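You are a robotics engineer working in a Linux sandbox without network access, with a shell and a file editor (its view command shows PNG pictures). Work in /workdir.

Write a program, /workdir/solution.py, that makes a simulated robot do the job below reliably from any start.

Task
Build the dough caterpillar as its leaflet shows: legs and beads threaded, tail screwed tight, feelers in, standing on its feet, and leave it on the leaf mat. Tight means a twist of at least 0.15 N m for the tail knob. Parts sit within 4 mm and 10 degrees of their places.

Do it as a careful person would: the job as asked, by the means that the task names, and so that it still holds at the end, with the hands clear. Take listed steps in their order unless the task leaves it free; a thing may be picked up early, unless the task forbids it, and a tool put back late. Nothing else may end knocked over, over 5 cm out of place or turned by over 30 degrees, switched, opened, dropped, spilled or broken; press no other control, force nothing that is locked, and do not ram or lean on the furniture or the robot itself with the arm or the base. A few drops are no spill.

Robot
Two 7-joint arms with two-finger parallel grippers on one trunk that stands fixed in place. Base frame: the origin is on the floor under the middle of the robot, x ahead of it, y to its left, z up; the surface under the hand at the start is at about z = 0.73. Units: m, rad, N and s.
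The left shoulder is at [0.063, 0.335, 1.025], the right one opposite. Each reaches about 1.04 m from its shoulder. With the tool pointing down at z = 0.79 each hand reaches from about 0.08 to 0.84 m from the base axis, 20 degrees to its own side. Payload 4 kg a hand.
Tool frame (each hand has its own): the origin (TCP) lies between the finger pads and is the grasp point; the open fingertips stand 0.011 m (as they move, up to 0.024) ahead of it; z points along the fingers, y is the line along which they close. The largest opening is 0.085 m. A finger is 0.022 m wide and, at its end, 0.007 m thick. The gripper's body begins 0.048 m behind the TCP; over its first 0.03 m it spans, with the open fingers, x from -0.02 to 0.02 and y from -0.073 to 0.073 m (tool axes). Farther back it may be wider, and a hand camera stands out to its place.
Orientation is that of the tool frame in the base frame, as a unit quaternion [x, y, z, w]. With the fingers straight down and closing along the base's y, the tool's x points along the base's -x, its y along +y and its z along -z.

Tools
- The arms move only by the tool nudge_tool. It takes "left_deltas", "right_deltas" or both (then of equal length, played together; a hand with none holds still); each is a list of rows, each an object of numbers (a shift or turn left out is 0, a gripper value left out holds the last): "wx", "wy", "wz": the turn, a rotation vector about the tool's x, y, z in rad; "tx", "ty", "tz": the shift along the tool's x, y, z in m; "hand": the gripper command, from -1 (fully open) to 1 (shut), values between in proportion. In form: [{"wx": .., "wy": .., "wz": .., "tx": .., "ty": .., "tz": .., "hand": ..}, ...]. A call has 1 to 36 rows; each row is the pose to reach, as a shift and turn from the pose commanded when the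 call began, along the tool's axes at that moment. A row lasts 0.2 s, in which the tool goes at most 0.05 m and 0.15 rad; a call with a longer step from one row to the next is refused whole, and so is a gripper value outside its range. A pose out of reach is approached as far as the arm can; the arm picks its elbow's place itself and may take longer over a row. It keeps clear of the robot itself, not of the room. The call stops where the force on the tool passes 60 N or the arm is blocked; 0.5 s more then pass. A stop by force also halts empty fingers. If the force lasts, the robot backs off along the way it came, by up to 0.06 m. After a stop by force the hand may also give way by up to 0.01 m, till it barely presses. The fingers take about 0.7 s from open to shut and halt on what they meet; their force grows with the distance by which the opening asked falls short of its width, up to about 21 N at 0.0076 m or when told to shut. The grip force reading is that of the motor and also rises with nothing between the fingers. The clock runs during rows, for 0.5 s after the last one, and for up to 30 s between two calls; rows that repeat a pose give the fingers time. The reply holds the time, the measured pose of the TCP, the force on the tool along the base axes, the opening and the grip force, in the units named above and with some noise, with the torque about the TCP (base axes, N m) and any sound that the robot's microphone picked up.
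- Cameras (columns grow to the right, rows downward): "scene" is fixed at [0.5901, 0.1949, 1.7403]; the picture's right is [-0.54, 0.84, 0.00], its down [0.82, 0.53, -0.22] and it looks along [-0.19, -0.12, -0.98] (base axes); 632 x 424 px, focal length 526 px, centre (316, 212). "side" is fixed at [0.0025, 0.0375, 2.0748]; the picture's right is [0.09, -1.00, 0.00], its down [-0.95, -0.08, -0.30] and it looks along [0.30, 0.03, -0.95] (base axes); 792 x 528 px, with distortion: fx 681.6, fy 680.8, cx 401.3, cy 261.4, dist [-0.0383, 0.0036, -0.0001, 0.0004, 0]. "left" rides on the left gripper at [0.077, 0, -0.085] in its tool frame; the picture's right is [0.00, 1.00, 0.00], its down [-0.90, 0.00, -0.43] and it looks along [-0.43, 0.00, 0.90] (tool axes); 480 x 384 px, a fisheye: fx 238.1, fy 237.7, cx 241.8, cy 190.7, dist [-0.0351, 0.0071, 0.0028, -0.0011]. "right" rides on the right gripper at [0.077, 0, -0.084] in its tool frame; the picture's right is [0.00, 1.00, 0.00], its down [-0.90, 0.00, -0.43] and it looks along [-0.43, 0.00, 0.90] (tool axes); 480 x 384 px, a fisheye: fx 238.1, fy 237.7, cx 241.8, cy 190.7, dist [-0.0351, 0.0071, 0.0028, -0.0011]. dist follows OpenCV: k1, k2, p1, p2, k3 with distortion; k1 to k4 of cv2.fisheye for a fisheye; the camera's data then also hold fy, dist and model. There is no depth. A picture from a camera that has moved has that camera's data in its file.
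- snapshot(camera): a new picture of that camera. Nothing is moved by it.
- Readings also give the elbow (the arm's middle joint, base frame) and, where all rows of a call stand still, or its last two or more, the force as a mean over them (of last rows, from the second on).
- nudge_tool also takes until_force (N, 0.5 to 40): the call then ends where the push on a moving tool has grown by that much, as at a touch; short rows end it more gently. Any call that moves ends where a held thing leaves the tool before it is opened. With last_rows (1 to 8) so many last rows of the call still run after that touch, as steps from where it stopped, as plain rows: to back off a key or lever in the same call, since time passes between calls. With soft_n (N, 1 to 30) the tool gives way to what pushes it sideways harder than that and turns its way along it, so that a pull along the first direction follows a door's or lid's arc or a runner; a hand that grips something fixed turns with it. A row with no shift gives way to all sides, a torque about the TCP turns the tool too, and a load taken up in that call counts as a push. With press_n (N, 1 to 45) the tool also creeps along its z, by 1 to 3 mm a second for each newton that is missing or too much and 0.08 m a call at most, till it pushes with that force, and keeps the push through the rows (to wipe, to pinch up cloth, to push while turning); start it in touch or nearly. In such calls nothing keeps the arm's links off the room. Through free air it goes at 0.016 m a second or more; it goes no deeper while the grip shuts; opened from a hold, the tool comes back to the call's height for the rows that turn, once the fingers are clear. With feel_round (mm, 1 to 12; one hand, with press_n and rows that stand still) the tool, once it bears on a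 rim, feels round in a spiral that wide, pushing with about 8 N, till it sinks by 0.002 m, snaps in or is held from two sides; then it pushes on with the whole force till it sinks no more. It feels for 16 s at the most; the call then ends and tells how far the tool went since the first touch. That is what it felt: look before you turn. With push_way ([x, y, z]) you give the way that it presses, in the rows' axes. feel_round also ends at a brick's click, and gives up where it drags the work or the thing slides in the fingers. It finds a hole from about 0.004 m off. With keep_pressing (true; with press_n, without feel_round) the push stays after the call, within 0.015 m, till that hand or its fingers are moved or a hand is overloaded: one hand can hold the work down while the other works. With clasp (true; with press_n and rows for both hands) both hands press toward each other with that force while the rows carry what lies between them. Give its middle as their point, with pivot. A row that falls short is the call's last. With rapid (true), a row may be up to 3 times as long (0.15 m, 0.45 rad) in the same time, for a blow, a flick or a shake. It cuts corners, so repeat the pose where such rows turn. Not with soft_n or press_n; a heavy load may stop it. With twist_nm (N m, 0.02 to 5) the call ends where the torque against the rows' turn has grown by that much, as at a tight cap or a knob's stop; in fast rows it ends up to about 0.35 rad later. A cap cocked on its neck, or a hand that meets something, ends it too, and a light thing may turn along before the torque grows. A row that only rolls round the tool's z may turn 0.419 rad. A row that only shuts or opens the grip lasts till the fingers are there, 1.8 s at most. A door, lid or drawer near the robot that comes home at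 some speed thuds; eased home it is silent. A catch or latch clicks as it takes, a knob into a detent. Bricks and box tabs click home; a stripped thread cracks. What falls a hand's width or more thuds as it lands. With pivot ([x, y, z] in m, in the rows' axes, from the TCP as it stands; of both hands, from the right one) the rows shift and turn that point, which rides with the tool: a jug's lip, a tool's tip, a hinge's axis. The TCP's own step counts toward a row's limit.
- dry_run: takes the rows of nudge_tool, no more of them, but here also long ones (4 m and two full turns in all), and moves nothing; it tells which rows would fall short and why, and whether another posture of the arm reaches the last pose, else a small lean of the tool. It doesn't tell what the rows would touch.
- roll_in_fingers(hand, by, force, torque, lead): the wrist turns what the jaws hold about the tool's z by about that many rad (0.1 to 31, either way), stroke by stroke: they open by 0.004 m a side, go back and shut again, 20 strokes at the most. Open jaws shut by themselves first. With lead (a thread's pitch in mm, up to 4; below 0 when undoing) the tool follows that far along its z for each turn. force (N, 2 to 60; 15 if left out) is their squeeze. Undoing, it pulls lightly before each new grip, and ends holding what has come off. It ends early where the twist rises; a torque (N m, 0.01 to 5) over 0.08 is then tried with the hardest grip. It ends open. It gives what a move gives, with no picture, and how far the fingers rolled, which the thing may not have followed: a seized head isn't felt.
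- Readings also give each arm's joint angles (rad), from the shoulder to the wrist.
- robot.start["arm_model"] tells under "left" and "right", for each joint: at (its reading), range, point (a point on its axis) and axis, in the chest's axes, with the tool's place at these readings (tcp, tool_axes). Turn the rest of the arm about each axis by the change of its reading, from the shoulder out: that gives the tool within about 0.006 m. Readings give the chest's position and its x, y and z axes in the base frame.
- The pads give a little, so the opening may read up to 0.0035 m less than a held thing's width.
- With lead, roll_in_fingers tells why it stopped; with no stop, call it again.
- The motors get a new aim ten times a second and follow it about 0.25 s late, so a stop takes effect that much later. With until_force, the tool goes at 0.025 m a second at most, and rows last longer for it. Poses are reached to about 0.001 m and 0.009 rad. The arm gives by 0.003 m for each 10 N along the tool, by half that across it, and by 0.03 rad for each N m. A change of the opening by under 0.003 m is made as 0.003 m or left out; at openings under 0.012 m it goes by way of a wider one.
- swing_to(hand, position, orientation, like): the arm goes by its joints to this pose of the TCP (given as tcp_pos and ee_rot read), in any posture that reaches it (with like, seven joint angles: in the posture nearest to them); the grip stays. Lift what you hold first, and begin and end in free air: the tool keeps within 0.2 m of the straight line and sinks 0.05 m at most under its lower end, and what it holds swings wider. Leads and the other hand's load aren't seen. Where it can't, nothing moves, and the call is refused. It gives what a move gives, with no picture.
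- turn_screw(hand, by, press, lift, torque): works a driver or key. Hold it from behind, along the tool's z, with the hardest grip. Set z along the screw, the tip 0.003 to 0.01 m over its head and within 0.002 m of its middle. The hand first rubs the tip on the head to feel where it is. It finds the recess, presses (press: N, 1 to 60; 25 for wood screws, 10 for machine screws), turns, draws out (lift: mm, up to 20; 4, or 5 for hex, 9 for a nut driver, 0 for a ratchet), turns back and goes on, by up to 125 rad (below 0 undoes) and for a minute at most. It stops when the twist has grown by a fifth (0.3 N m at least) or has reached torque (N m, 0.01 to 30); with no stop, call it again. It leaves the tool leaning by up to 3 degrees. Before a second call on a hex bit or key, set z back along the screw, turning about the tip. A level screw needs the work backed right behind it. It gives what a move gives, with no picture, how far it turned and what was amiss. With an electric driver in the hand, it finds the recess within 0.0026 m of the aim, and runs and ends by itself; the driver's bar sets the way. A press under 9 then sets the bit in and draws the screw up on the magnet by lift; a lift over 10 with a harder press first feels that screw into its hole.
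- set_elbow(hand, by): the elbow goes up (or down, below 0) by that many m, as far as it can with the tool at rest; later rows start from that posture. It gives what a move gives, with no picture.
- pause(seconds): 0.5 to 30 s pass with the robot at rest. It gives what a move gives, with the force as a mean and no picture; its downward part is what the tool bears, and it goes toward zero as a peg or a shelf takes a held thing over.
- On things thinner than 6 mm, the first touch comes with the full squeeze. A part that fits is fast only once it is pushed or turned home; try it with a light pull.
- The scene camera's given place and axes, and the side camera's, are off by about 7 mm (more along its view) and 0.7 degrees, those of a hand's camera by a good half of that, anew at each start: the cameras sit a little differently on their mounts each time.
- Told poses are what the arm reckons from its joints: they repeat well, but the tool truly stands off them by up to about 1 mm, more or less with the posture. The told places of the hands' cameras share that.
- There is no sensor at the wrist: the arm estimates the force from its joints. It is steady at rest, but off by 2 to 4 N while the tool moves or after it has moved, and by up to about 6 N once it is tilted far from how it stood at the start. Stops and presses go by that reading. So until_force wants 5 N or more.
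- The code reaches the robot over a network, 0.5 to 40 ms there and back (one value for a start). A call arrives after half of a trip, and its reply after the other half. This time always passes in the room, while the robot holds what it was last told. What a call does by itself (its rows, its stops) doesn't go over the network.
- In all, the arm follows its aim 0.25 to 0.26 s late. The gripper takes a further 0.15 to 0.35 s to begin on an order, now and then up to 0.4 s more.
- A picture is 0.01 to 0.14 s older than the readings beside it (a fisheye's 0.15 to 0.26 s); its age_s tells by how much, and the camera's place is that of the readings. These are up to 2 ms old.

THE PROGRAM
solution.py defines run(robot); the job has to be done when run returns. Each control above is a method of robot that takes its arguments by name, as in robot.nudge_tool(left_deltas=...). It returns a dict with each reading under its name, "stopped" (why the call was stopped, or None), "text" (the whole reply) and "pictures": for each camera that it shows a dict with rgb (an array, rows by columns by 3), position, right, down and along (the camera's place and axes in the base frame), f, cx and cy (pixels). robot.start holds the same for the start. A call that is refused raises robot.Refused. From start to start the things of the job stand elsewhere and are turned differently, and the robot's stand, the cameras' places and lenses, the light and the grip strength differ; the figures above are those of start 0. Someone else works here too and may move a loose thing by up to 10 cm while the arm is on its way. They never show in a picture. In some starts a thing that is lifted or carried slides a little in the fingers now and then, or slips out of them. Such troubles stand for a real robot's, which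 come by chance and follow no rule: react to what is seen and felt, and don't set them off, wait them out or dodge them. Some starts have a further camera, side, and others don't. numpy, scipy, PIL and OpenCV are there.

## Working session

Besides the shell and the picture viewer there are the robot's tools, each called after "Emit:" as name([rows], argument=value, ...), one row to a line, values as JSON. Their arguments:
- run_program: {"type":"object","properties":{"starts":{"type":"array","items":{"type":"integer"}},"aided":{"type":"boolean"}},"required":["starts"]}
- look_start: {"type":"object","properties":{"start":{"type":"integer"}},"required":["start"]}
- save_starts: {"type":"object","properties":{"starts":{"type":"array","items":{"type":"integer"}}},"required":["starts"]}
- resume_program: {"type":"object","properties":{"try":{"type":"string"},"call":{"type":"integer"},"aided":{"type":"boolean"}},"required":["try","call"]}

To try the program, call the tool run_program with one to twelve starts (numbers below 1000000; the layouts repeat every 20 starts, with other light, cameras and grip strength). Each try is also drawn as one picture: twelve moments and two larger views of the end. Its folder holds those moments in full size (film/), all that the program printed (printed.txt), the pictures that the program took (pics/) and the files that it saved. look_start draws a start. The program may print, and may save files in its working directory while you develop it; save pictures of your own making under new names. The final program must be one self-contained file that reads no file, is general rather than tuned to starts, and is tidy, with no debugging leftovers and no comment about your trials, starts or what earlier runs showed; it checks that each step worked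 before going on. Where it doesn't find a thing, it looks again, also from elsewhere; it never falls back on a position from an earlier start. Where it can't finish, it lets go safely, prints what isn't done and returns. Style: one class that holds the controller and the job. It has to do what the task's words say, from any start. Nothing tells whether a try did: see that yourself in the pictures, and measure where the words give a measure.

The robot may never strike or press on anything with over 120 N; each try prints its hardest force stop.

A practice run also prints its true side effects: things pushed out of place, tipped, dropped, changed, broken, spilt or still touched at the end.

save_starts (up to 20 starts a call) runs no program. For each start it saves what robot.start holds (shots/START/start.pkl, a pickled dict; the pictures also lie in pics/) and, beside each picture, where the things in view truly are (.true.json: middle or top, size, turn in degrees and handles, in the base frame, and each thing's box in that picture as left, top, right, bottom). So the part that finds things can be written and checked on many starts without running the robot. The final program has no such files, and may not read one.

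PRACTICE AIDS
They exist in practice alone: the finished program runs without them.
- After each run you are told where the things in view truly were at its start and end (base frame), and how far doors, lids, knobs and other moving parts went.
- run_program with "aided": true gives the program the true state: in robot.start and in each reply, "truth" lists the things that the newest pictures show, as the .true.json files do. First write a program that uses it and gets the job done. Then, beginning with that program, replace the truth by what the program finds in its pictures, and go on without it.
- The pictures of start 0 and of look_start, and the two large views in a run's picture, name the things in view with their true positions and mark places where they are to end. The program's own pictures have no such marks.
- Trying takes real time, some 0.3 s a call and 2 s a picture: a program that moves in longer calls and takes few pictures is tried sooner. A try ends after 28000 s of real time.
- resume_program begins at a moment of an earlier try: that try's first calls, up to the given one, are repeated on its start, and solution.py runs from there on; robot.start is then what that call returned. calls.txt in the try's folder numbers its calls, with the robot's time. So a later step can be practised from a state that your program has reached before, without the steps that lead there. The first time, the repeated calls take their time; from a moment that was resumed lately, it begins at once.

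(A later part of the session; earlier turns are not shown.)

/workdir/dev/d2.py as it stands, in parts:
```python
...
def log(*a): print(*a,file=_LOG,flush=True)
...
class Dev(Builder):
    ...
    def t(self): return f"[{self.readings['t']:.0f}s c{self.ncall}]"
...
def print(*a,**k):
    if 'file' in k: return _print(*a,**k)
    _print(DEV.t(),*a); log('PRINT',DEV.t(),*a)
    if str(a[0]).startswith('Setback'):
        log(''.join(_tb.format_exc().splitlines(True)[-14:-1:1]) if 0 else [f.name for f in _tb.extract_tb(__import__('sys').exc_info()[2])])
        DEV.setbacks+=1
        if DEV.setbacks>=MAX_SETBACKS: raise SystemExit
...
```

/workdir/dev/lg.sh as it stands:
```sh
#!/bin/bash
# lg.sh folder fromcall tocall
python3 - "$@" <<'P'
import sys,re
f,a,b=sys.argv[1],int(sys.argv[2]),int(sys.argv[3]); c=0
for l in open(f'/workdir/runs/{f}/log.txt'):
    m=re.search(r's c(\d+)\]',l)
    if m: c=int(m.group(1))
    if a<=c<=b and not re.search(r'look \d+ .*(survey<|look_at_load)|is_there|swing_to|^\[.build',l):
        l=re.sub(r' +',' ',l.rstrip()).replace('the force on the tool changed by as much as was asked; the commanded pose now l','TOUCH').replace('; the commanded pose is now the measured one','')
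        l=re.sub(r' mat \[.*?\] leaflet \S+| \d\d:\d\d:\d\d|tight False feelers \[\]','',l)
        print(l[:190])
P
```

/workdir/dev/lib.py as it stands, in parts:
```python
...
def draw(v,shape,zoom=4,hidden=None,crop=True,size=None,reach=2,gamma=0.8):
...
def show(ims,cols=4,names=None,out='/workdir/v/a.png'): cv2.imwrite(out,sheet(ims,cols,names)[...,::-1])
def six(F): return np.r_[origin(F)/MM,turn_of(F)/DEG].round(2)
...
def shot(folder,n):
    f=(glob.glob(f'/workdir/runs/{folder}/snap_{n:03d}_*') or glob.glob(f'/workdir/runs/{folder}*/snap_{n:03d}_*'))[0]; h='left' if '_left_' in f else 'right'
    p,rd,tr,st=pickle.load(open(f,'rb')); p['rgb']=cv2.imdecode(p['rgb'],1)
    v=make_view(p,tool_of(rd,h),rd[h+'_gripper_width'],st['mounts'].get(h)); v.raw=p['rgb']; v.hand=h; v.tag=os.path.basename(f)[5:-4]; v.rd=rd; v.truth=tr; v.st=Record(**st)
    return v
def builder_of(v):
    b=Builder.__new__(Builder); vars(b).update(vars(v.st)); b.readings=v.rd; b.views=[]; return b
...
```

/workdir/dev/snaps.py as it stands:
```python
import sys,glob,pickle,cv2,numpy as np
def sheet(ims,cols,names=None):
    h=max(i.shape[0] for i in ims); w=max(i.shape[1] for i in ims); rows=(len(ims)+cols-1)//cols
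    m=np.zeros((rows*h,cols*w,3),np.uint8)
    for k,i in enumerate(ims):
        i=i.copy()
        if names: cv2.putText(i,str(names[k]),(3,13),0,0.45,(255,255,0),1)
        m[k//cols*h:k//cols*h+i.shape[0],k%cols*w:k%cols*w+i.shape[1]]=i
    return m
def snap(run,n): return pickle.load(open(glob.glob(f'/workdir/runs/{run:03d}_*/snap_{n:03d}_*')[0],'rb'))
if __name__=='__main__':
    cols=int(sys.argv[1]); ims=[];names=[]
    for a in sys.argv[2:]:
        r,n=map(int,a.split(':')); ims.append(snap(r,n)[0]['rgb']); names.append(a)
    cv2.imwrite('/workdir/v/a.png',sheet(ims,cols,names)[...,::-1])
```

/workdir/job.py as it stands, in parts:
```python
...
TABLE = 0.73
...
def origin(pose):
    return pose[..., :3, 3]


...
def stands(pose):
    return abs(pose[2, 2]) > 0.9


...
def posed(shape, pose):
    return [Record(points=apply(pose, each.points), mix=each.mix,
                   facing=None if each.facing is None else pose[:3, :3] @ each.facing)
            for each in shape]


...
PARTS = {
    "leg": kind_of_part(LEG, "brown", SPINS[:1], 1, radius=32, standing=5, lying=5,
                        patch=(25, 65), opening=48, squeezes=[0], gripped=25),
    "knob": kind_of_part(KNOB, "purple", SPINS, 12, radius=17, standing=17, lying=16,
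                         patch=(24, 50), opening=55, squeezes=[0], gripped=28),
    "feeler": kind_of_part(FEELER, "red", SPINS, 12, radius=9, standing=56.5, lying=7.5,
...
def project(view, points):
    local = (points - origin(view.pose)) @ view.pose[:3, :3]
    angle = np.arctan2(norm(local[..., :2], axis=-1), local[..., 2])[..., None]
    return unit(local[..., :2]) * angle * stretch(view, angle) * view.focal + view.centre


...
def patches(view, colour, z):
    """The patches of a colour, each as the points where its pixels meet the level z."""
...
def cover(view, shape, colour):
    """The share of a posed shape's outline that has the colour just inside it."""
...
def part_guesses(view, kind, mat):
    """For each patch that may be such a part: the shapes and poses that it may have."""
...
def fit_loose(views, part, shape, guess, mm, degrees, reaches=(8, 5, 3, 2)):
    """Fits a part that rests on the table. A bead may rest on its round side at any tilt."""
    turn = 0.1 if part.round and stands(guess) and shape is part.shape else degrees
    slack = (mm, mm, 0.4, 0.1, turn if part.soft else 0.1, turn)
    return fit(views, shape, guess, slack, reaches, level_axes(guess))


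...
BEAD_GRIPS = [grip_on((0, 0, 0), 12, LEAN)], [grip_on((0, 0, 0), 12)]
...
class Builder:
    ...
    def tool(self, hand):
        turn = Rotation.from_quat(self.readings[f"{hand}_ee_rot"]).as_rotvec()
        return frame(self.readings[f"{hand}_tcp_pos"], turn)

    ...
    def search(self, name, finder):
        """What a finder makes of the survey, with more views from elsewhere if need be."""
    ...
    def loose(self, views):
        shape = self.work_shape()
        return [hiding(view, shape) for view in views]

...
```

```bash
cd /workdir; cat > /tmp/a.py <<'E'
exec(open('dev/lib.py').read())
for n in (85,86):
    v=shot('053_start3',n); print(n,[(t['centre'],t.get('tilt'),t['yaw']) for t in v.truth if t['name']=='leg piece'])
E
python3 /tmp/a.py; dev/lg.sh 053_start39 225 250;  dev/lg.sh 053_start35 262 330; dev/lg.sh 053_start27 300 410
```

```text
85 [([0.501, 0.102, 0.779], 0, 1.0), ([0.493, -0.016, 0.737], 0, 0.0), ([0.461, 0.396, 0.735], 0, 145.0)]
86 [([0.501, 0.102, 0.779], 0, 1.0), ([0.493, -0.016, 0.737], 0, 0.0), ([0.497, 0.358, 0.735], 0, 149.0)]
SURVEY [375s c233] count 3 body [491.66 103.47 752.42] 0.4 squared True  next ['threading the legs and beads']
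 find_parts leg 2 views: [([371.3, 356.5], 173, 'up'), ([307.8, -208.6], 25, 'up')]
 plan leg left cost 18.0 toll 0.0 from [371.33 356.51] heading 173 lean 40 to [ 491.66 103.47 1011.42] heading 0 high
 plan leg right cost 1.9 toll 0.0 from [589.81 -99.02] heading 0 lean 40 to [ 491.66 103.47 1011.42] heading 0
 plan leg right cost 13.6 toll 0.0 from [484.81 -99.03] heading 0 lean 40 to [ 491.66 103.47 1011.42] heading 0 high
 plan leg right cost 1.8 toll 0.0 from [354.78 80.95] heading 0 lean 40 to [ 491.66 103.47 1011.42] heading 0
 plan leg left cost 3.1 toll 1.8 from [371.33 356.51] heading 173 lean 0 to [354.78 80.95 810. ] heading 0
 plan leg left cost 3.1 toll 1.8 from [371.33 356.51] heading 173 lean 0 to [354.78 80.95 810. ] heading 0
 plan leg left cost 3.1 toll 1.8 from [371.33 356.51] heading 173 lean 0 to [354.78 80.95 810. ] heading 0
 look 50 [388s c237] left fetch<put_by
 find_parts leg 1 views: [([372.1, 356.3], 173, 'up')]
 look 51 [392s c241] left pick_up<fetch
 fit pick_up score 0.00 shift [ 0.03 0.01 -0.01] turn [-0. -0. -0.01] -> [372.09 356.35 734.99]
 force [398s c246] left 19.5 0.0
PRINT [398s c246] Setback: the left hand doesn't get hold of its part.
 look 56 [458s c264] right fetch<put_by
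 find_parts leg 1 views: [([361.6, -219.7], 30, 'up')]
 look 57 [462s c268] right pick_up<fetch
 fit pick_up score 0.65 shift [-0.11 -0.1 -0.09] turn [ 0. -0.01 -0.1 ] -> [ 361.02 -220.11 735.06]
 off [463s c269] pick_up<fetch right [ 1.6 0.3 0.4 0. -0. 0.2] q [ 0.33 0.61 -0.02 2.29 0.04 0.24 0.13]
 grip [464s c270] right pick_up 0.0 -> 0.0279 20.0
 force [468s c274] right 21.0 0.0279
 [470s c275] nudge_tool deliver<put_by right [0.3782, -0.2123, 0.8299] F [-1.1, -0.8, 0.2] w 0.0 ['stopped in row 5 (right hand): the held thing left the tool']
 look 58 [470s c277] right deliver<put_by
PRINT [470s c277] Setback: stopped in row 5 (right hand): the held thing left the tool.
SURVEY [482s c285] count 3 body [489.4 100.83 752.21] -0.5 squared False  next ['setting up the head']
SURVEY [485s c289] count 3 body [489.4 100.83 752.21] -0.5 squared True  next ['threading the legs and beads']
 find_parts leg 2 views: [([352.2, 127.8], -33, 'up')]
 plan leg right cost 5.7 toll 0.0 from [352.16 127.76] heading -33 lean 40 to [ 489.4 100.83 1011.21] heading -0
 plan leg right cost 2.0 toll 0.0 from [589.46 -99.98] heading -0 lean 40 to [ 489.4 100.83 1011.21] heading -0
 plan leg right cost 13.6 toll 0.0 from [484.46 -99.73] heading -0 lean 40 to [ 489.4 100.83 1011.21] heading -0 high
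 plan leg right cost 4.3 toll 2.0 from [352.16 127.76] heading -33 lean 0 to [589.46 -99.98 812. ] heading -0 high
 plan leg right cost 4.3 toll 2.0 from [352.16 127.76] heading -33 lean 0 to [589.46 -99.98 812. ] heading -0 high
 plan leg right cost 4.3 toll 2.0 from [352.16 127.76] heading -33 lean 0 to [589.46 -99.98 812. ] heading -0 high
 look 63 [501s c294] right fetch<put_by
 find_parts leg 1 views: [([351.9, 126.5], -33, 'up')]
 look 64 [505s c298] right pick_up<fetch
 fit pick_up score 0.77 shift [ 0.13 -0.17 -0.02] turn [ 0. 0.01 -0.12] -> [352.34 126.02 735.3 ]
 grip [508s c300] right pick_up 0.0 -> 0.0279 20.5
 force [512s c304] right 20.47 0.0279
 held 0.71 [ 0.3 0. -1. -0. 0.1 0. ] change [ 0.1 0. 0.1 -0. 0.1 0. ] w 0.0279 true-est [ 0.15 0.79 -0.09] tilt 0 yaw 0.0 vs -0
SURVEY [539s c318] count 3 body [489.4 100.83 752.21] -0.5 squared True  next ['threading the legs and beads']
 find_parts leg 2 views: [([589.4, -102.0], 1, 'up')]
 plan leg right cost 2.0 toll 0.0 from [ 589.42 -102.02] heading 1 lean 40 to [ 489.4 100.83 1011.21] heading -0
 plan leg right cost 2.0 toll 0.0 from [ 589.42 -102.02] heading 1 lean 40 to [ 489.4 100.83 1011.21] heading -0
 look 68 [554s c323] right fetch<bring
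 find_parts leg 1 views: [([589.7, -100.2], 1, 'up')]
 look 69 [558s c327] right pick_up<fetch
 fit pick_up score 0.81 shift [0.1 0. 0.04] turn [ 0. 0.01 -0.09] -> [ 589.55 -100.2 737.37]
 grip [561s c329] right pick_up 0.0 -> 0.0279 20.3
 held 0.57 [ 0.5 0. -0.1 -0. -0.1 0. ] change [ 0. 0. 0.1 -0. -0.1 0. ] w 0.0408 true-est [ 0.13 0.73 -0.91] tilt 0 yaw 64.0 vs 90
 held 0.17 [ 0.6 -0. -1.7 -0.1 -0.9 -0. ] change [ 0.1 -0.1 -1.6 -0.1 -0.8 -0. ] w 0.0408 true-est [-0.39 -0.25 -0.42] tilt 0 yaw 66.0 vs 91
 fit find_top score 0.77 shift [ 0.18 -0.44 1.26] turn [-0.18 0.06 0.02] -> [491.51 100.28 997.47]
 [504s c306] nudge_tool feel_onto_rod<lower right [0.5334, 0.0925, 1.0329] F [1.8, -1.4, 0.1] w 0.0408 ['stopped in row 1 (right hand): the held thing left the tool']
 look 63 [505s c308] right deliver<bring
PRINT [515s c312] Setback: stopped in row 1 (right hand): the held thing left the tool.
 grip [516s c313] right rest 0.0588 -> 0.0597 0.1
SURVEY [525s c320] count 4 body [491.51 100.28 752.22] 0.8 squared False  next ['setting up the head']
SURVEY [528s c324] count 4 body [491.51 100.28 752.22] 0.8 squared True  next ['threading the legs and beads']
 find_parts red 2 views: [([316.6, -95.2], 0, 'up')]
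 plan red right cost 1.8 toll 0.0 from [316.65 -95.24] heading -150 lean 40 to [ 491.51 100.28 1024.22] heading 91
 plan red right cost 1.8 toll 0.0 from [316.65 -95.24] heading -150 lean 40 to [ 491.51 100.28 1024.22] heading 91
 look 68 [541s c328] right fetch<bring
 find_parts red 1 views: [([317.1, -94.8], 0, 'up')]
 look 69 [546s c332] right pick_up<fetch
 fit pick_up score 0.44 shift [-0.13 0.25 0.1 ] turn [ 0. -0. 0.01] -> [317.38 -94.22 748.8 ]
 force [552s c338] right 2.23 0.0399
 look 71 [561s c344] right deliver<bring
PRINT [572s c348] Setback: the right hand has lost its part.
 off [576s c350] rest<survey right [11.1 -0. 14.3 0. 0.2 -0.3] q [ 0.53 0.73 -0.25 1.06 0. 2.05 -0.26]
SURVEY [584s c356] count 4 body [491.51 100.28 752.22] 0.8 squared False  next ['setting up the head']
SURVEY [588s c360] count 4 body [491.51 100.28 752.22] 0.8 squared True  next ['threading the legs and beads']
 find_parts red 2 views: [([316.2, -95.1], 0, 'up')]
 plan red right cost 4.6 toll 0.0 from [316.21 -95.15] heading 120 lean 40 to [ 491.51 100.28 1024.22] heading 91
 plan red right cost 1.6 toll 0.0 from [ 590.72 -100.02] heading 120 lean 40 to [ 491.51 100.28 1024.22] heading 91
 plan red right cost 1.4 toll 0.0 from [ 485.72 -100.29] heading 90 lean 40 to [ 491.51 100.28 1024.22] heading 91
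 plan red right cost 1.8 toll 0.0 from [355.25 79.37] heading 0 lean 40 to [ 491.51 100.28 1024.22] heading 1
 plan red right cost 1.6 toll 0.0 from [ 375.77 -120.58] heading 120 lean 40 to [ 491.51 100.28 1024.22] heading 91
 plan red right cost 5.2 toll 1.4 from [316.21 -95.15] heading 90 lean 0 to [ 485.72 -100.29 825. ] heading 90
 plan red right cost 4.6 toll 0.0 from [316.21 -95.15] heading 120 lean 40 to [ 491.51 100.28 1024.22] heading 91
 look 76 [610s c364] right fetch<bring
 find_parts red 1 views: [([316.4, -94.3], 0, 'up')]
 look 77 [615s c368] right pick_up<fetch
 fit pick_up score 0.74 shift [-0.14 -0.04 0.07] turn [-0. -0. 0.02] -> [316.32 -94.71 748.52]
 force [622s c374] right 0.57 0.0408
PRINT [622s c374] Setback: the right hand doesn't get hold of its part.
SURVEY [635s c383] count 4 body [491.51 100.28 752.22] 0.8 squared False  next ['setting up the head']
SURVEY [638s c387] count 4 body [491.51 100.28 752.22] 0.8 squared True  next ['threading the legs and beads']
 find_parts red 2 views: [([316.2, -95.3], 0, 'up')]
 plan red right cost 4.8 toll 0.0 from [316.19 -95.28] heading -150 lean 40 to [ 491.51 100.28 1024.22] heading 91
 plan red right cost 1.6 toll 0.0 from [ 590.72 -100.02] heading 60 lean 40 to [ 491.51 100.28 1024.22] heading 91
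 plan red right cost 1.4 toll 0.0 from [ 485.72 -100.29] heading 90 lean 40 to [ 491.51 100.28 1024.22] heading 91
 plan red right cost 1.6 toll 0.0 from [355.25 79.37] heading 120 lean 40 to [ 491.51 100.28 1024.22] heading 91
 plan red right cost 1.6 toll 0.0 from [ 375.77 -120.58] heading 120 lean 40 to [ 491.51 100.28 1024.22] heading 91
 plan red right cost 5.3 toll 1.4 from [316.19 -95.28] heading -150 lean 0 to [ 485.72 -100.29 825. ] heading -180
 plan red right cost 4.8 toll 0.0 from [316.19 -95.28] heading -150 lean 40 to [ 491.51 100.28 1024.22] heading 91
 look 82 [666s c391] right fetch<bring
 find_parts red 1 views: [([316.0, -94.0], 0, 'up')]
 look 83 [671s c395] right pick_up<fetch
 fit pick_up score 0.44 shift [ 0.03 -0.31 0.21] turn [ 0. -0. 0.03] -> [316.43 -94.03 748.88]
 force [677s c401] right 2.43 0.0405
 [678s c402] nudge_tool deliver<bring right [0.3231, -0.0898, 0.7773] F [-2.0, 0.0, -1.6] w 0.0405 ['stopped in row 1 (right hand): the held thing left the tool']
 look 84 [678s c404] right deliver<bring
PRINT [682s c407] Setback: stopped in row 1 (right hand): the held thing left the tool.
 off [687s c409] rest<survey right [12.2 0.4 14.2 -0.1 0. 0.1] q [ 0.59 0.72 -0.13 1.05 -0.04 2.05 -0.2 ]
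```

```bash
cd /workdir; cat > /tmp/a.py <<'E'
exec(open('dev/lib.py').read())
ims=[];names=[]
for n in (61,62,63,70,71,84):
    v=shot('053_start27',n); held=inv(BEAD_GRIPS[0][0]); est=v.tool@held
    t=min((t for t in v.truth if t['name']=='dough bead'),key=lambda t:norm(t['centre']-origin(est)))
    c=cover(v,posed(PARTS['red'].shape,est),'red')
    print(n,v.tag,(inv(v.tool)@np.r_[t['centre'],1])[:3]*1000,t['tilt'] if 'tilt' in t else None,round(c,2),v.rd['right_gripper_width'],v.rd['right_finger_force'])
    ims.append(draw(v,posed(PARTS['red'].shape,est),size=400)); names.append(f'{n} {c:.2f}')
show(ims,3,names)
E
python3 /tmp/a.py; dev/lg.sh 053_start27 150 162;  dev/lg.sh 053_start25 130 260 | grep -v plan; dev/lg.sh 053_start34 440 520 | grep -B6 -A2 PRINT
```

```text
61 061_right_look_at_load-look_at_load [-0.2552 -0.1125 13.5345] 0 0.33 0.0408 1.4
62 062_right_look_at_load-look_at_load [ 1.1052  0.3547 13.8637] 0 0.47 0.0408 1.2
63 063_right_deliver-bring [ 0.962   0.3669 14.4928] 0 0.47 0.0408 0.9
70 070_right_look_at_load-look_at_load [ 0.386   0.5872 14.0245] 0 0.36 0.0399 1.7
71 071_right_deliver-bring [ 0.3218  0.5872 13.9478] 0 0.36 0.0399 1.7
84 084_right_deliver-bring [-0.0627  0.7305 13.2858] 0 0.56 0.0405 0.4
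 force [272s c155] right 1.5 0.0408
 [272s c156] nudge_tool deliver<bring right [0.4816, -0.2056, 0.7766] F [1.5, -0.6, -1.4] w 0.0408 ['stopped in row 1 (right hand): the held thing left the tool']
 look 31 [273s c158] right deliver<bring
PRINT [277s c161] Setback: stopped in row 1 (right hand): the held thing left the tool.
SURVEY [240s c132] count 1 body [490.34 101.61 752.8 ] 0.1 squared False  next ['setting up the head']
SURVEY [243s c136] count 1 body [490.34 101.61 752.8 ] 0.1 squared True  next ['threading the legs and beads']
 find_parts blue 2 views: [([387.9, 196.1], 0, 'up'), ([350.2, -19.7], 0, 'up'), ([557.7, -391.7], -92, 'LYING')]
 look 27 [259s c141] right fetch<bring
 find_parts blue 1 views: []
PRINT [259s c141] Setback: the blue is no longer where it was.
SURVEY [272s c150] count 1 body [490.34 101.61 752.8 ] 0.1 squared False  next ['setting up the head']
SURVEY [275s c154] count 1 body [490.34 101.61 752.8 ] 0.1 squared True  next ['threading the legs and beads']
 find_parts blue 2 views: [([387.9, 196.1], 0, 'up'), ([350.9, -20.2], 0, 'up'), ([558.4, -392.0], -33, 'LYING')]
 look 32 [291s c159] left fetch<bring
 find_parts blue 1 views: [([388.2, 196.4], 0, 'up')]
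 look 33 [295s c163] left pick_up<fetch
 fit pick_up score 0.00 shift [0. 0. 0.] turn [-0. 0. -0.] -> [388.23 196.34 748.12]
 force [301s c168] left 0.1 0.0403
PRINT [301s c168] Setback: the left hand doesn't get hold of its part.
 off [306s c170] rest<survey left [-1.5 0.3 -0.7 0. 0.4 -0.1] q [ 0.83 0.48 -0.02 1.4 0.46 1.79 0.69]
SURVEY [316s c177] count 1 body [490.34 101.61 752.8 ] 0.1 squared False  next ['setting up the head']
SURVEY [319s c181] count 1 body [490.34 101.61 752.8 ] 0.1 squared True  next ['threading the legs and beads']
 find_parts blue 2 views: [([350.5, -19.8], 0, 'up'), ([322.1, 204.1], 0, 'up'), ([558.1, -391.8], -32, 'LYING')]
 off [328s c182] travel<fetch left [-1.3 -1.1 -0.3 -0. 0. -0. ] q [-0.07 0.53 0.11 2.1 -0.64 1.12 -0.41]
 look 38 [330s c185] left fetch<bring
 find_parts blue 1 views: [([322.4, 204.1], 0, 'up')]
 ELBOW [333s c187] ease_in<pick_up [0.372, 0.3729, 1.3038]
 ELBOW [334s c188] pick_up<fetch [0.3709, 0.373, 1.3051]
 look 39 [334s c189] left pick_up<fetch
 fit pick_up score 0.60 shift [-0.33 -0.05 0.2 ] turn [-0. -0. -0.04] -> [322.13 204.51 748.8 ]
 ELBOW [335s c190] pick_up<fetch [0.3709, 0.373, 1.3051]
 ELBOW [337s c191] grip<grip [0.3709, 0.373, 1.3051]
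 ELBOW [338s c192] grip_force<grip_force [0.3709, 0.373, 1.3051]
 ELBOW [339s c193] grip_force<grip_force [0.3709, 0.373, 1.3051]
 ELBOW [340s c194] grip_force<grip_force [0.3709, 0.373, 1.3051]
 ELBOW [341s c195] grip_force<grip_force [0.3709, 0.373, 1.3051]
 force [341s c195] left 0.47 0.0403
PRINT [341s c195] Setback: the left hand doesn't get hold of its part.
 ELBOW [342s c196] grip<grip [0.3709, 0.373, 1.3051]
SURVEY [351s c203] count 1 body [490.34 101.61 752.8 ] 0.1 squared False  next ['setting up the head']
SURVEY [354s c207] count 1 body [490.34 101.61 752.8 ] 0.1 squared True  next ['threading the legs and beads']
 find_parts blue 2 views: [([350.5, -19.9], 0, 'up'), ([321.5, 203.8], 0, 'up'), ([558.2, -391.8], -34, 'LYING')]
 look 44 [369s c212] right fetch<bring
 find_parts blue 1 views: [([351.3, -20.6], 0, 'up')]
 look 45 [373s c216] right pick_up<fetch
 fit pick_up score 0.57 shift [-0.07 -0.44 0.35] turn [-0. -0. -0.01] -> [351.12 -20.8 748.85]
 grip [375s c218] right pick_up 0.0385 -> 0.0391 2.3
 force [379s c222] right 1.73 0.0391
 [382s c223] nudge_tool deliver<bring right [0.3649, 0.0001, 0.8323] F [-2.4, 4.2, -0.6] w 0.0384 ['stopped in row 9 (right hand): the held thing left the tool']
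 look 46 [382s c225] right deliver<bring
PRINT [382s c225] Setback: stopped in row 9 (right hand): the held thing left the tool.
SURVEY [398s c234] count 1 body [490.34 101.61 752.8 ] 0.1 squared False  next ['setting up the head']
SURVEY [400s c238] count 1 body [490.34 101.61 752.8 ] 0.1 squared True  next ['threading the legs and beads']
 find_parts blue 2 views: [([416.4, -145.0], 0, 'up'), ([321.5, 203.9], 0, 'up'), ([557.8, -392.6], 154, 'LYING')]
 look 51 [412s c242] right fetch<bring
 find_parts blue 1 views: [([416.4, -143.6], 0, 'up')]
 look 52 [416s c246] right pick_up<fetch
 fit pick_up score 0.62 shift [-0.12 0.09 0.13] turn [-0. -0. -0.01] -> [ 416.27 -143.75 748.66]
 grip [418s c248] right pick_up 0.0385 -> 0.0391 2.6
 force [422s c252] right 2.43 0.0391
 held 0.38 [ 0.4 -0. -0.6 -0. -0.8 0. ] change [ 0.1 -0. 0.5 -0. -0.8 0. ] w 0.0391 true-est [-0.16 0.05 -1.37] tilt 0 yaw 69.0 vs 90
 held 0.47 [ 0.4 -0. -0.6 -0. -0.8 0. ] change [ 0. 0. -0. 0. -0. -0.] w 0.0391 true-est [-0.23 0.27 -1.06] tilt 1 yaw 69.0 vs 90
 fit find_top score 0.81 shift [ 0.19 -0.74 0.89] turn [-0.07 0.01 0.05] -> [490.53 100.87 997.69]
```

View /workdir/v/a.png

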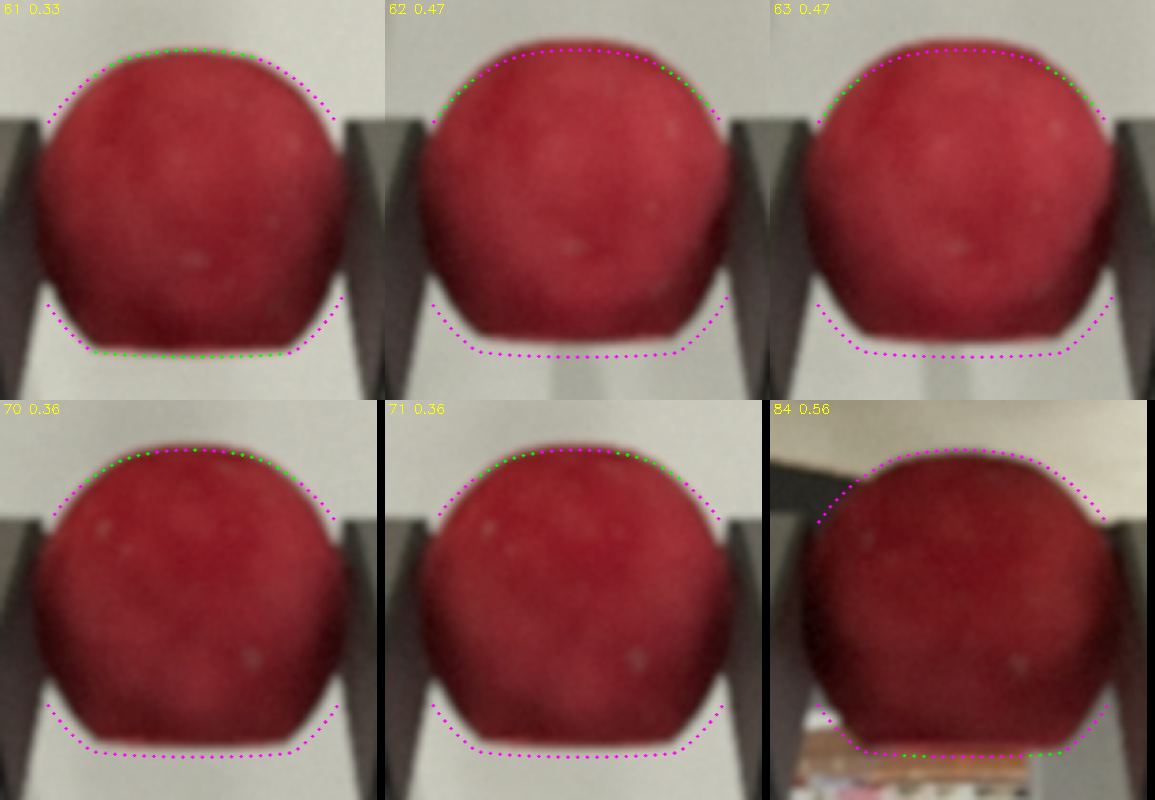

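```bash
cd /workdir; for s in 11 12 3; do echo == $s; grep -E -A3 -B2 "nudge_tool .*held thing left" runs/040_start$s/log.txt | grep -v "^\['" | sed -E 's/ +/ /g; s/; the commanded pose.*//' | cut -c1-170; done; grep -h "find_parts" runs/040_start12/log.txt | cut -c1-140 | tail -22
```

```text
== 11
 fit pick_up score 0.64 shift [-0.04 -0.19 0.34] turn [ 0.01 0. -0.03] -> [364.87 -10.17 748.63]
 force [202s c116] right 0.8 0.0415
 [203s c117] nudge_tool deliver<bring right [0.3608, -0.0031, 0.7772] F [-1.0, -0.6, -0.5] w 0.0415 ['stopped in row 1 (right hand): the held thing left the tool
 look 22 [204s c119] right deliver<bring
PRINT [208s c122] Setback: stopped in row 1 (right hand): the held thing left the tool
--
 fit pick_up score 0.81 shift [ 0.25 -0.12 0.32] turn [ 0.01 -0. -0. ] -> [372.15 -89.12 748.36]
 fit pick_up score 0.80 shift [0.12 0.04 0.18] turn [-0.01 -0. -0. ] -> [372.27 -89.08 748.54]
 [506s c306] nudge_tool grip<grip right [0.3759, -0.0961, 0.7576] F [1.6, 1.0, -0.8] w 0.0415 ['stopped in row 1 (right hand): the held thing left the tool
 force [510s c310] right 0.8 0.0415
 look 62 [516s c314] right look_at_load<look_at_load
 held 0.77 [ 0.3 -0. 0. -0. -0.2 -0. ] change [ 0. -0. 0.1 -0. -0.2 -0. ] w 0.0415 true-est [0.31 0.19 0.07] tilt 0 yaw 70.0 vs 89
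--
 fit pick_up score 0.82 shift [ 0.07 -0. 0.14] turn [0. 0. 0.] -> [466.1 311.43 748.18]
 fit pick_up score 0.84 shift [0.03 0.04 0.18] turn [0. 0. 0.03] -> [466.13 311.47 748.36]
 [668s c428] nudge_tool grip<grip left [0.466, 0.3111, 0.7605] F [-0.3, -0.5, 0.3] w 0.0411 ['stopped in row 1 (left hand): the held thing left the tool
 force [672s c432] left 1.07 0.0411
 look 89 [678s c436] left look_at_load<look_at_load
 held 0.76 [-0.3 -0.1 -0.3 0. 0.2 0. ] change [ 0. -0.1 0.1 0. 0.2 0. ] w 0.0411 true-est [-0.02 0.3 -0.55] tilt 0 yaw 71.0 vs -91
== 12
 fit pick_up score 0.46 shift [-0.04 -0.24 0.22] turn [ 0. -0. -0.03] -> [ 466.29 -246.2 748.54]
 force [320s c186] right 0.77 0.0411
 [322s c187] nudge_tool deliver<bring right [0.4741, -0.2465, 0.8269] F [1.2, 2.9, -1.3] w 0.0411 ['stopped in row 3 (right hand): the held thing left the tool
 look 36 [323s c189] right deliver<bring
PRINT [326s c192] Setback: stopped in row 3 (right hand): the held thing left the tool
--
 grip [388s c225] left pick_up 0.041 -> 0.0513 1.2
 force [392s c229] left 1.07 0.0411
 [393s c230] nudge_tool deliver<bring left [0.4521, 0.3368, 0.7791] F [1.6, -1.4, -1.5] w 0.0411 ['stopped in row 1 (left hand): the held thing left the tool
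 look 44 [394s c232] left deliver<bring
PRINT [402s c235] Setback: stopped in row 1 (left hand): the held thing left the tool
--
 look 74 [692s c385] right look_at_load<look_at_load
 held 0.81 [ 0. -0.2 -0. 0. -1. 0. ] change [ 0. -0. 0. -0. -0.2 0. ] w 0.0411 true-est [-0.64 -0.46 -0.64] tilt 2 yaw -11.0 vs 91
 [698s c386] nudge_tool lower<deliver right [0.4899, 0.0903, 0.8629] F [1.4, 2.4, -1.6] w 0.0415 ['stopped in row 4 (right hand): the held thing left the tool
 look 75 [699s c388] right deliver<bring
 [711s c392] nudge_tool set_down<deliver right [0.4731, -0.2456, 0.761] F [1.1, 3.4, -0.6] w 0.0415 ['stopped in row 1 (right hand): the force on the tool changed by as m
PRINT [711s c392] Setback: stopped in row 4 (right hand): the held thing left the tool
== 3
 grip [304s c179] right pick_up 0.041 -> 0.0416 1.2
 force [308s c183] right 0.87 0.0416
 [314s c185] nudge_tool look_from_both_sides<feel_onto_rod right [0.5204, 0.0332, 1.0341] F [1.1, 0.8, -0.2] w 0.0416 ['stopped in row 4 (right hand): the held thing left
 look 36 [315s c187] right deliver<bring
 [324s c191] nudge_tool set_down<deliver right [0.5037, -0.2339, 0.7602] F [0.5, 2.7, 2.1] w 0.0412 ['stopped in row 1 (right hand): the force on the tool changed by as m
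PRINT [324s c191] Setback: stopped in row 4 (right hand): the held thing left the tool
--
 fit pick_up score 0.74 shift [0.1 0.08 0.04] turn [ 0. -0. 0.02] -> [ 496.25 -229.46 748.22]
 force [390s c228] right 1.27 0.0401
 [396s c229] nudge_tool deliver<bring right [0.4892, -0.0307, 1.0269] F [-1.9, -1.1, 0.5] w 0.0391 ['stopped in row 25 (right hand): the held thing left the tool
 SOUND [396s c229] heard: thud
 look 44 [397s c231] right deliver<bring
PRINT [397s c231] Setback: stopped in row 25 (right hand): the held thing left the tool
--
 fit pick_up score 0.89 shift [ 0.03 -0.13 0.03] turn [-0.01 0. -0. ] -> [433.4 289.44 748.19]
 fit pick_up score 0.87 shift [-0.05 -0.18 0.04] turn [-0.01 0. -0.03] -> [433.35 289.26 748.23]
 [547s c300] nudge_tool grip<grip left [0.4297, 0.2828, 0.7573] F [1.1, 0.1, 4.3] w 0.0412 ['stopped in row 1 (left hand): the held thing left the tool
 force [551s c304] left 1.13 0.0412
 look 59 [558s c308] left look_at_load<look_at_load
 held 0.75 [-0.1 -0. 0.1 -0. -0.1 0. ] change [ 0. -0. 0.1 -0. -0.1 0. ] w 0.0412 true-est [ 0.64 0.13 -0.42] tilt 0 yaw 24.0 vs 0
--
 fit pick_up score 0.78 shift [-0.15 -0.03 0.32] turn [-0. -0. -0.] -> [332.8 205.63 748.44]
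 fit pick_up score 0.74 shift [ 0.29 -0.23 0.27] turn [ 0. -0. -0.01] -> [333.09 205.4 748.71]
 [786s c458] nudge_tool grip<grip right [0.3246, 0.2057, 0.7577] F [-0.9, -1.6, 2.5] w 0.0448 ['stopped in row 1 (right hand): the held thing left the tool
 grip [786s c458] right pick_up 0.041 -> 0.0448 0.2
 force [790s c462] right 0.67 0.0409
 force [797s c468] right 0.83 0.0401
--
 look 95 [815s c485] right look_at_load<look_at_load
 held 0.55 [ 0.9 0.5 0.9 0. -0.8 0. ] change [ 0. 0. 0. -0. 0. 0.] w 0.0401 true-est [-0.24 -0.7 -0.54] tilt 1 yaw 96.0 vs 0
 [819s c486] nudge_tool lower<deliver right [0.4823, 0.0988, 0.9294] F [-0.3, -1.1, 2.5] w 0.0401 ['stopped in row 2 (right hand): the held thing left the tool
 look 96 [820s c488] right deliver<bring
PRINT [829s c492] Setback: stopped in row 2 (right hand): the held thing left the tool
--
 grip [892s c525] left pick_up 0.041 -> 0.0416 1.0
 force [896s c529] left 0.93 0.0416
 [896s c530] nudge_tool deliver<bring left [0.3376, 0.2115, 0.7773] F [-1.5, -1.2, -0.9] w 0.0412 ['stopped in row 1 (left hand): the held thing left the tool
 look 104 [897s c532] left deliver<bring
PRINT [901s c535] Setback: stopped in row 1 (left hand): the held thing left the tool
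      find_parts leg 2 views: [([338.1, -241.7], 21, 'up'), ([365.4, 269.6], 173, 'up'), ([369.1, 94.6], -20, 'up')]
      find_parts leg 1 views: [([370.2, 94.2], -20, 'up'), ([366.2, 269.6], 173, 'up'), ([339.2, -242.1], 21, 'up')]
      find_parts leg 2 views: [([338.6, -240.9], 21, 'up'), ([365.7, 269.5], 173, 'up'), ([588.0, -102.7], 0, 'up')]
      find_parts leg 1 views: [([588.9, -103.3], 0, 'up')]
      find_parts blue 2 views: [([362.6, 6.3], 0, 'up'), ([344.0, 174.9], 2, 'up')]
      find_parts blue 1 views: [([363.8, 6.4], 0, 'up')]
      find_parts orange 2 views: [([455.3, 343.4], -1, 'up'), ([466.1, -246.4], 1, 'up')]
      find_parts orange 1 views: [([466.2, -246.0], -2, 'up')]
      find_parts orange 2 views: [([455.1, 343.5], 0, 'up'), ([465.3, -246.4], 0, 'up')]
      find_parts orange 1 views: [([456.4, 344.0], 0, 'up')]
      find_parts orange 2 views: [([456.6, 344.3], -1, 'up'), ([465.3, -246.4], 0, 'up')]
      find_parts orange 1 views: []
      find_parts orange 2 views: [([456.6, 344.5], -3, 'up'), ([465.3, -246.5], 0, 'up')]
      find_parts orange 1 views: [([465.8, -245.7], 1, 'up')]
      find_parts orange 2 views: [([456.5, 344.2], 0, 'up'), ([464.9, -246.4], 2, 'up')]
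      find_parts orange 1 views: [([456.8, 344.7], -1, 'up')]
      find_parts orange 2 views: [([464.9, -246.4], 2, 'up'), ([353.5, 77.9], 1, 'up')]
      find_parts orange 1 views: [([464.9, -245.7], -3, 'up')]
```

```bash
cd /workdir; cat > /tmp/a.py <<'E'
exec(open('dev/lib.py').read())
ims=[];names=[]
for n in (58,59,60,62,66,67):
    v=shot('053_start35',n)
    ts=[t for t in v.truth if t['name']=='leg piece' and t['centre'][1]<-0.15]
    print(n,v.tag,[(t['centre'],t.get('tilt'),t['yaw']) for t in ts],[(p.middle[:2].round(3),round(p.width*1000)) for p in patches(v,'brown',TABLE+0.005) if p.middle[1]<-0.15 and 0.25<p.middle[0]<0.5])
    if ts:
        px=project(v,np.array([ts[0]['centre']]))[0].astype(int); lo=np.maximum(px-45,0)
        ims.append(cv2.resize(v.raw[lo[1]:lo[1]+90,lo[0]:lo[0]+90],None,fx=4,fy=4,interpolation=cv2.INTER_CUBIC)); names.append(str(n))
show(ims,4,names)
E
python3 /tmp/a.py
```

```text
58 058_right_deliver-put_by [([0.353, -0.224, 0.754], 90, -153.0)] [(array([ 0.351, -0.225]), 28)]
59 059_left_survey-survey [([0.353, -0.224, 0.754], 90, -153.0)] [(array([ 0.349, -0.243]), 37)]
60 060_right_survey-survey [([0.353, -0.224, 0.754], 90, -153.0)] [(array([ 0.349, -0.227]), 33)]
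62 062_right_survey-survey [([0.353, -0.224, 0.754], 90, -153.0)] [(array([ 0.349, -0.227]), 33)]
66 066_left_survey-survey [([0.353, -0.224, 0.754], 90, -153.0)] [(array([ 0.349, -0.243]), 38)]
67 067_right_survey-survey [([0.353, -0.224, 0.754], 90, -153.0)] [(array([ 0.349, -0.226]), 33), (array([ 0.26 , -0.161]), 12)]
```

View /workdir/v/a.png

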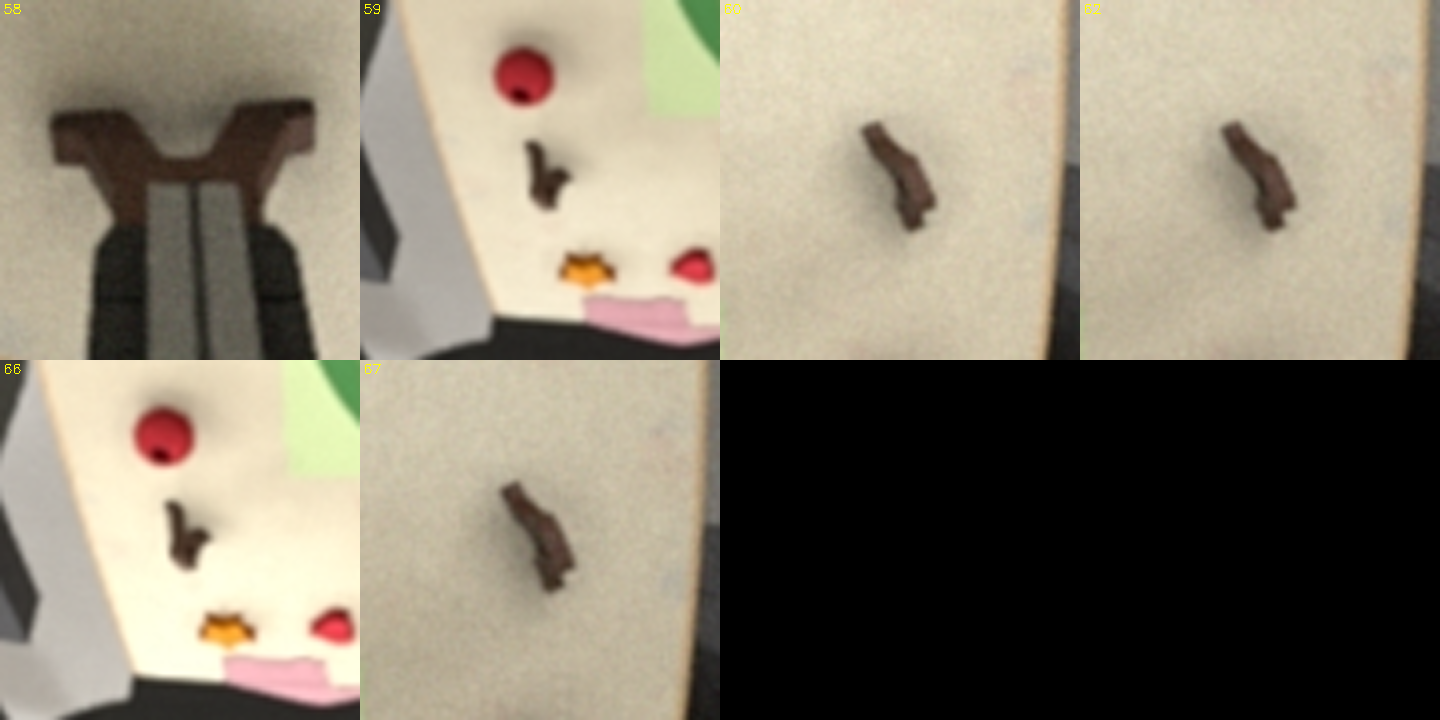

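```bash
cd /workdir; grep -h -B1 "1 views: \[\]" runs/053_start*/log.txt | grep look | cut -c1-80; grep -l "1 views: \[\]" runs/053_start*/log.txt; cat > /tmp/a.py <<'E'
exec(open('dev/lib.py').read())
import re
ims=[];names=[]
jobs=[]
for d in sorted(glob.glob('runs/053_start*')):
    L=open(d+'/log.txt').read().split('\n')
    for a,b in zip(L,L[1:]):
        m=re.search(r'find_parts (\w+) 1 views: \[\]',b)
        if m: jobs.append((d[5:],int(re.search(r'look (\d+)',a)[1]),m[1]))
jobs+=[('053_start25',26,'blue'),('053_start25',31,'blue')]
for f,n,kind in jobs:
    v=shot(f,n); b=builder_of(v); lv=b.loose([v])[0]; part=PARTS[kind]
    for options in part_guesses(lv,kind,b.mat):
        fits=[fit_loose([lv],part,shape,guess,8,15)+(shape,) for shape,guess in options]
        pose,score,shape=max(fits,key=lambda f:f[1]*(1 if stands(f[0]) else .87)); print(f,n,kind,six(pose)[:3],stands(pose),round(score,2),round(cover(lv,posed(shape,pose),part.colour),2))
        if score>0.4: ims.append(draw(lv,posed(shape,pose),size=260)); names.append(f'{f[4:]} {n} {score:.2f}')
show(ims,5,names)
E
python3 /tmp/a.py
```

```text
    look 27 [259s c141] right fetch<bring
    look 40 [386s c212] right fetch<put_by
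    look 33 [293s c164] right fetch<bring
    look 91 [716s c433] right fetch<bring
    look 31 [276s c153] right fetch<bring
    look 53 [443s c249] right fetch<bring
    look 91 [664s c424] right fetch<bring
runs/053_start25/log.txt
runs/053_start3/log.txt
runs/053_start35/log.txt
runs/053_start36/log.txt
runs/053_start38/log.txt
runs/053_start39/log.txt
053_start25 27 blue [ 560.57 -392.58  752.02] False 0.4 1.0
053_start3 40 leg [571.12 321.84 735.03] True 0.55 0.92
053_start3 40 leg [487.7  -16.65 737.  ] True 0.59 0.8
053_start35 33 blue [ 558.34 -393.07  752.02] False 0.41 1.0
053_start36 91 blue [ 560.33 -394.68  752.01] False 0.37 0.96
053_start39 91 blue [ 560.42 -396.25  752.02] False 0.34 0.98
053_start25 26 blue [ 557.71 -391.75  752.  ] False 0.79 1.0
053_start25 26 blue [350.19 -19.68 748.  ] True 0.96 1.0
053_start25 26 blue [387.25 197.94 748.  ] True 0.92 1.0
053_start25 31 blue [ 558.43 -391.96  752.  ] False 0.8 1.0
053_start25 31 blue [350.85 -20.24 748.  ] True 0.96 1.0
053_start25 31 blue [387.52 197.41 748.  ] True 0.93 1.0
```

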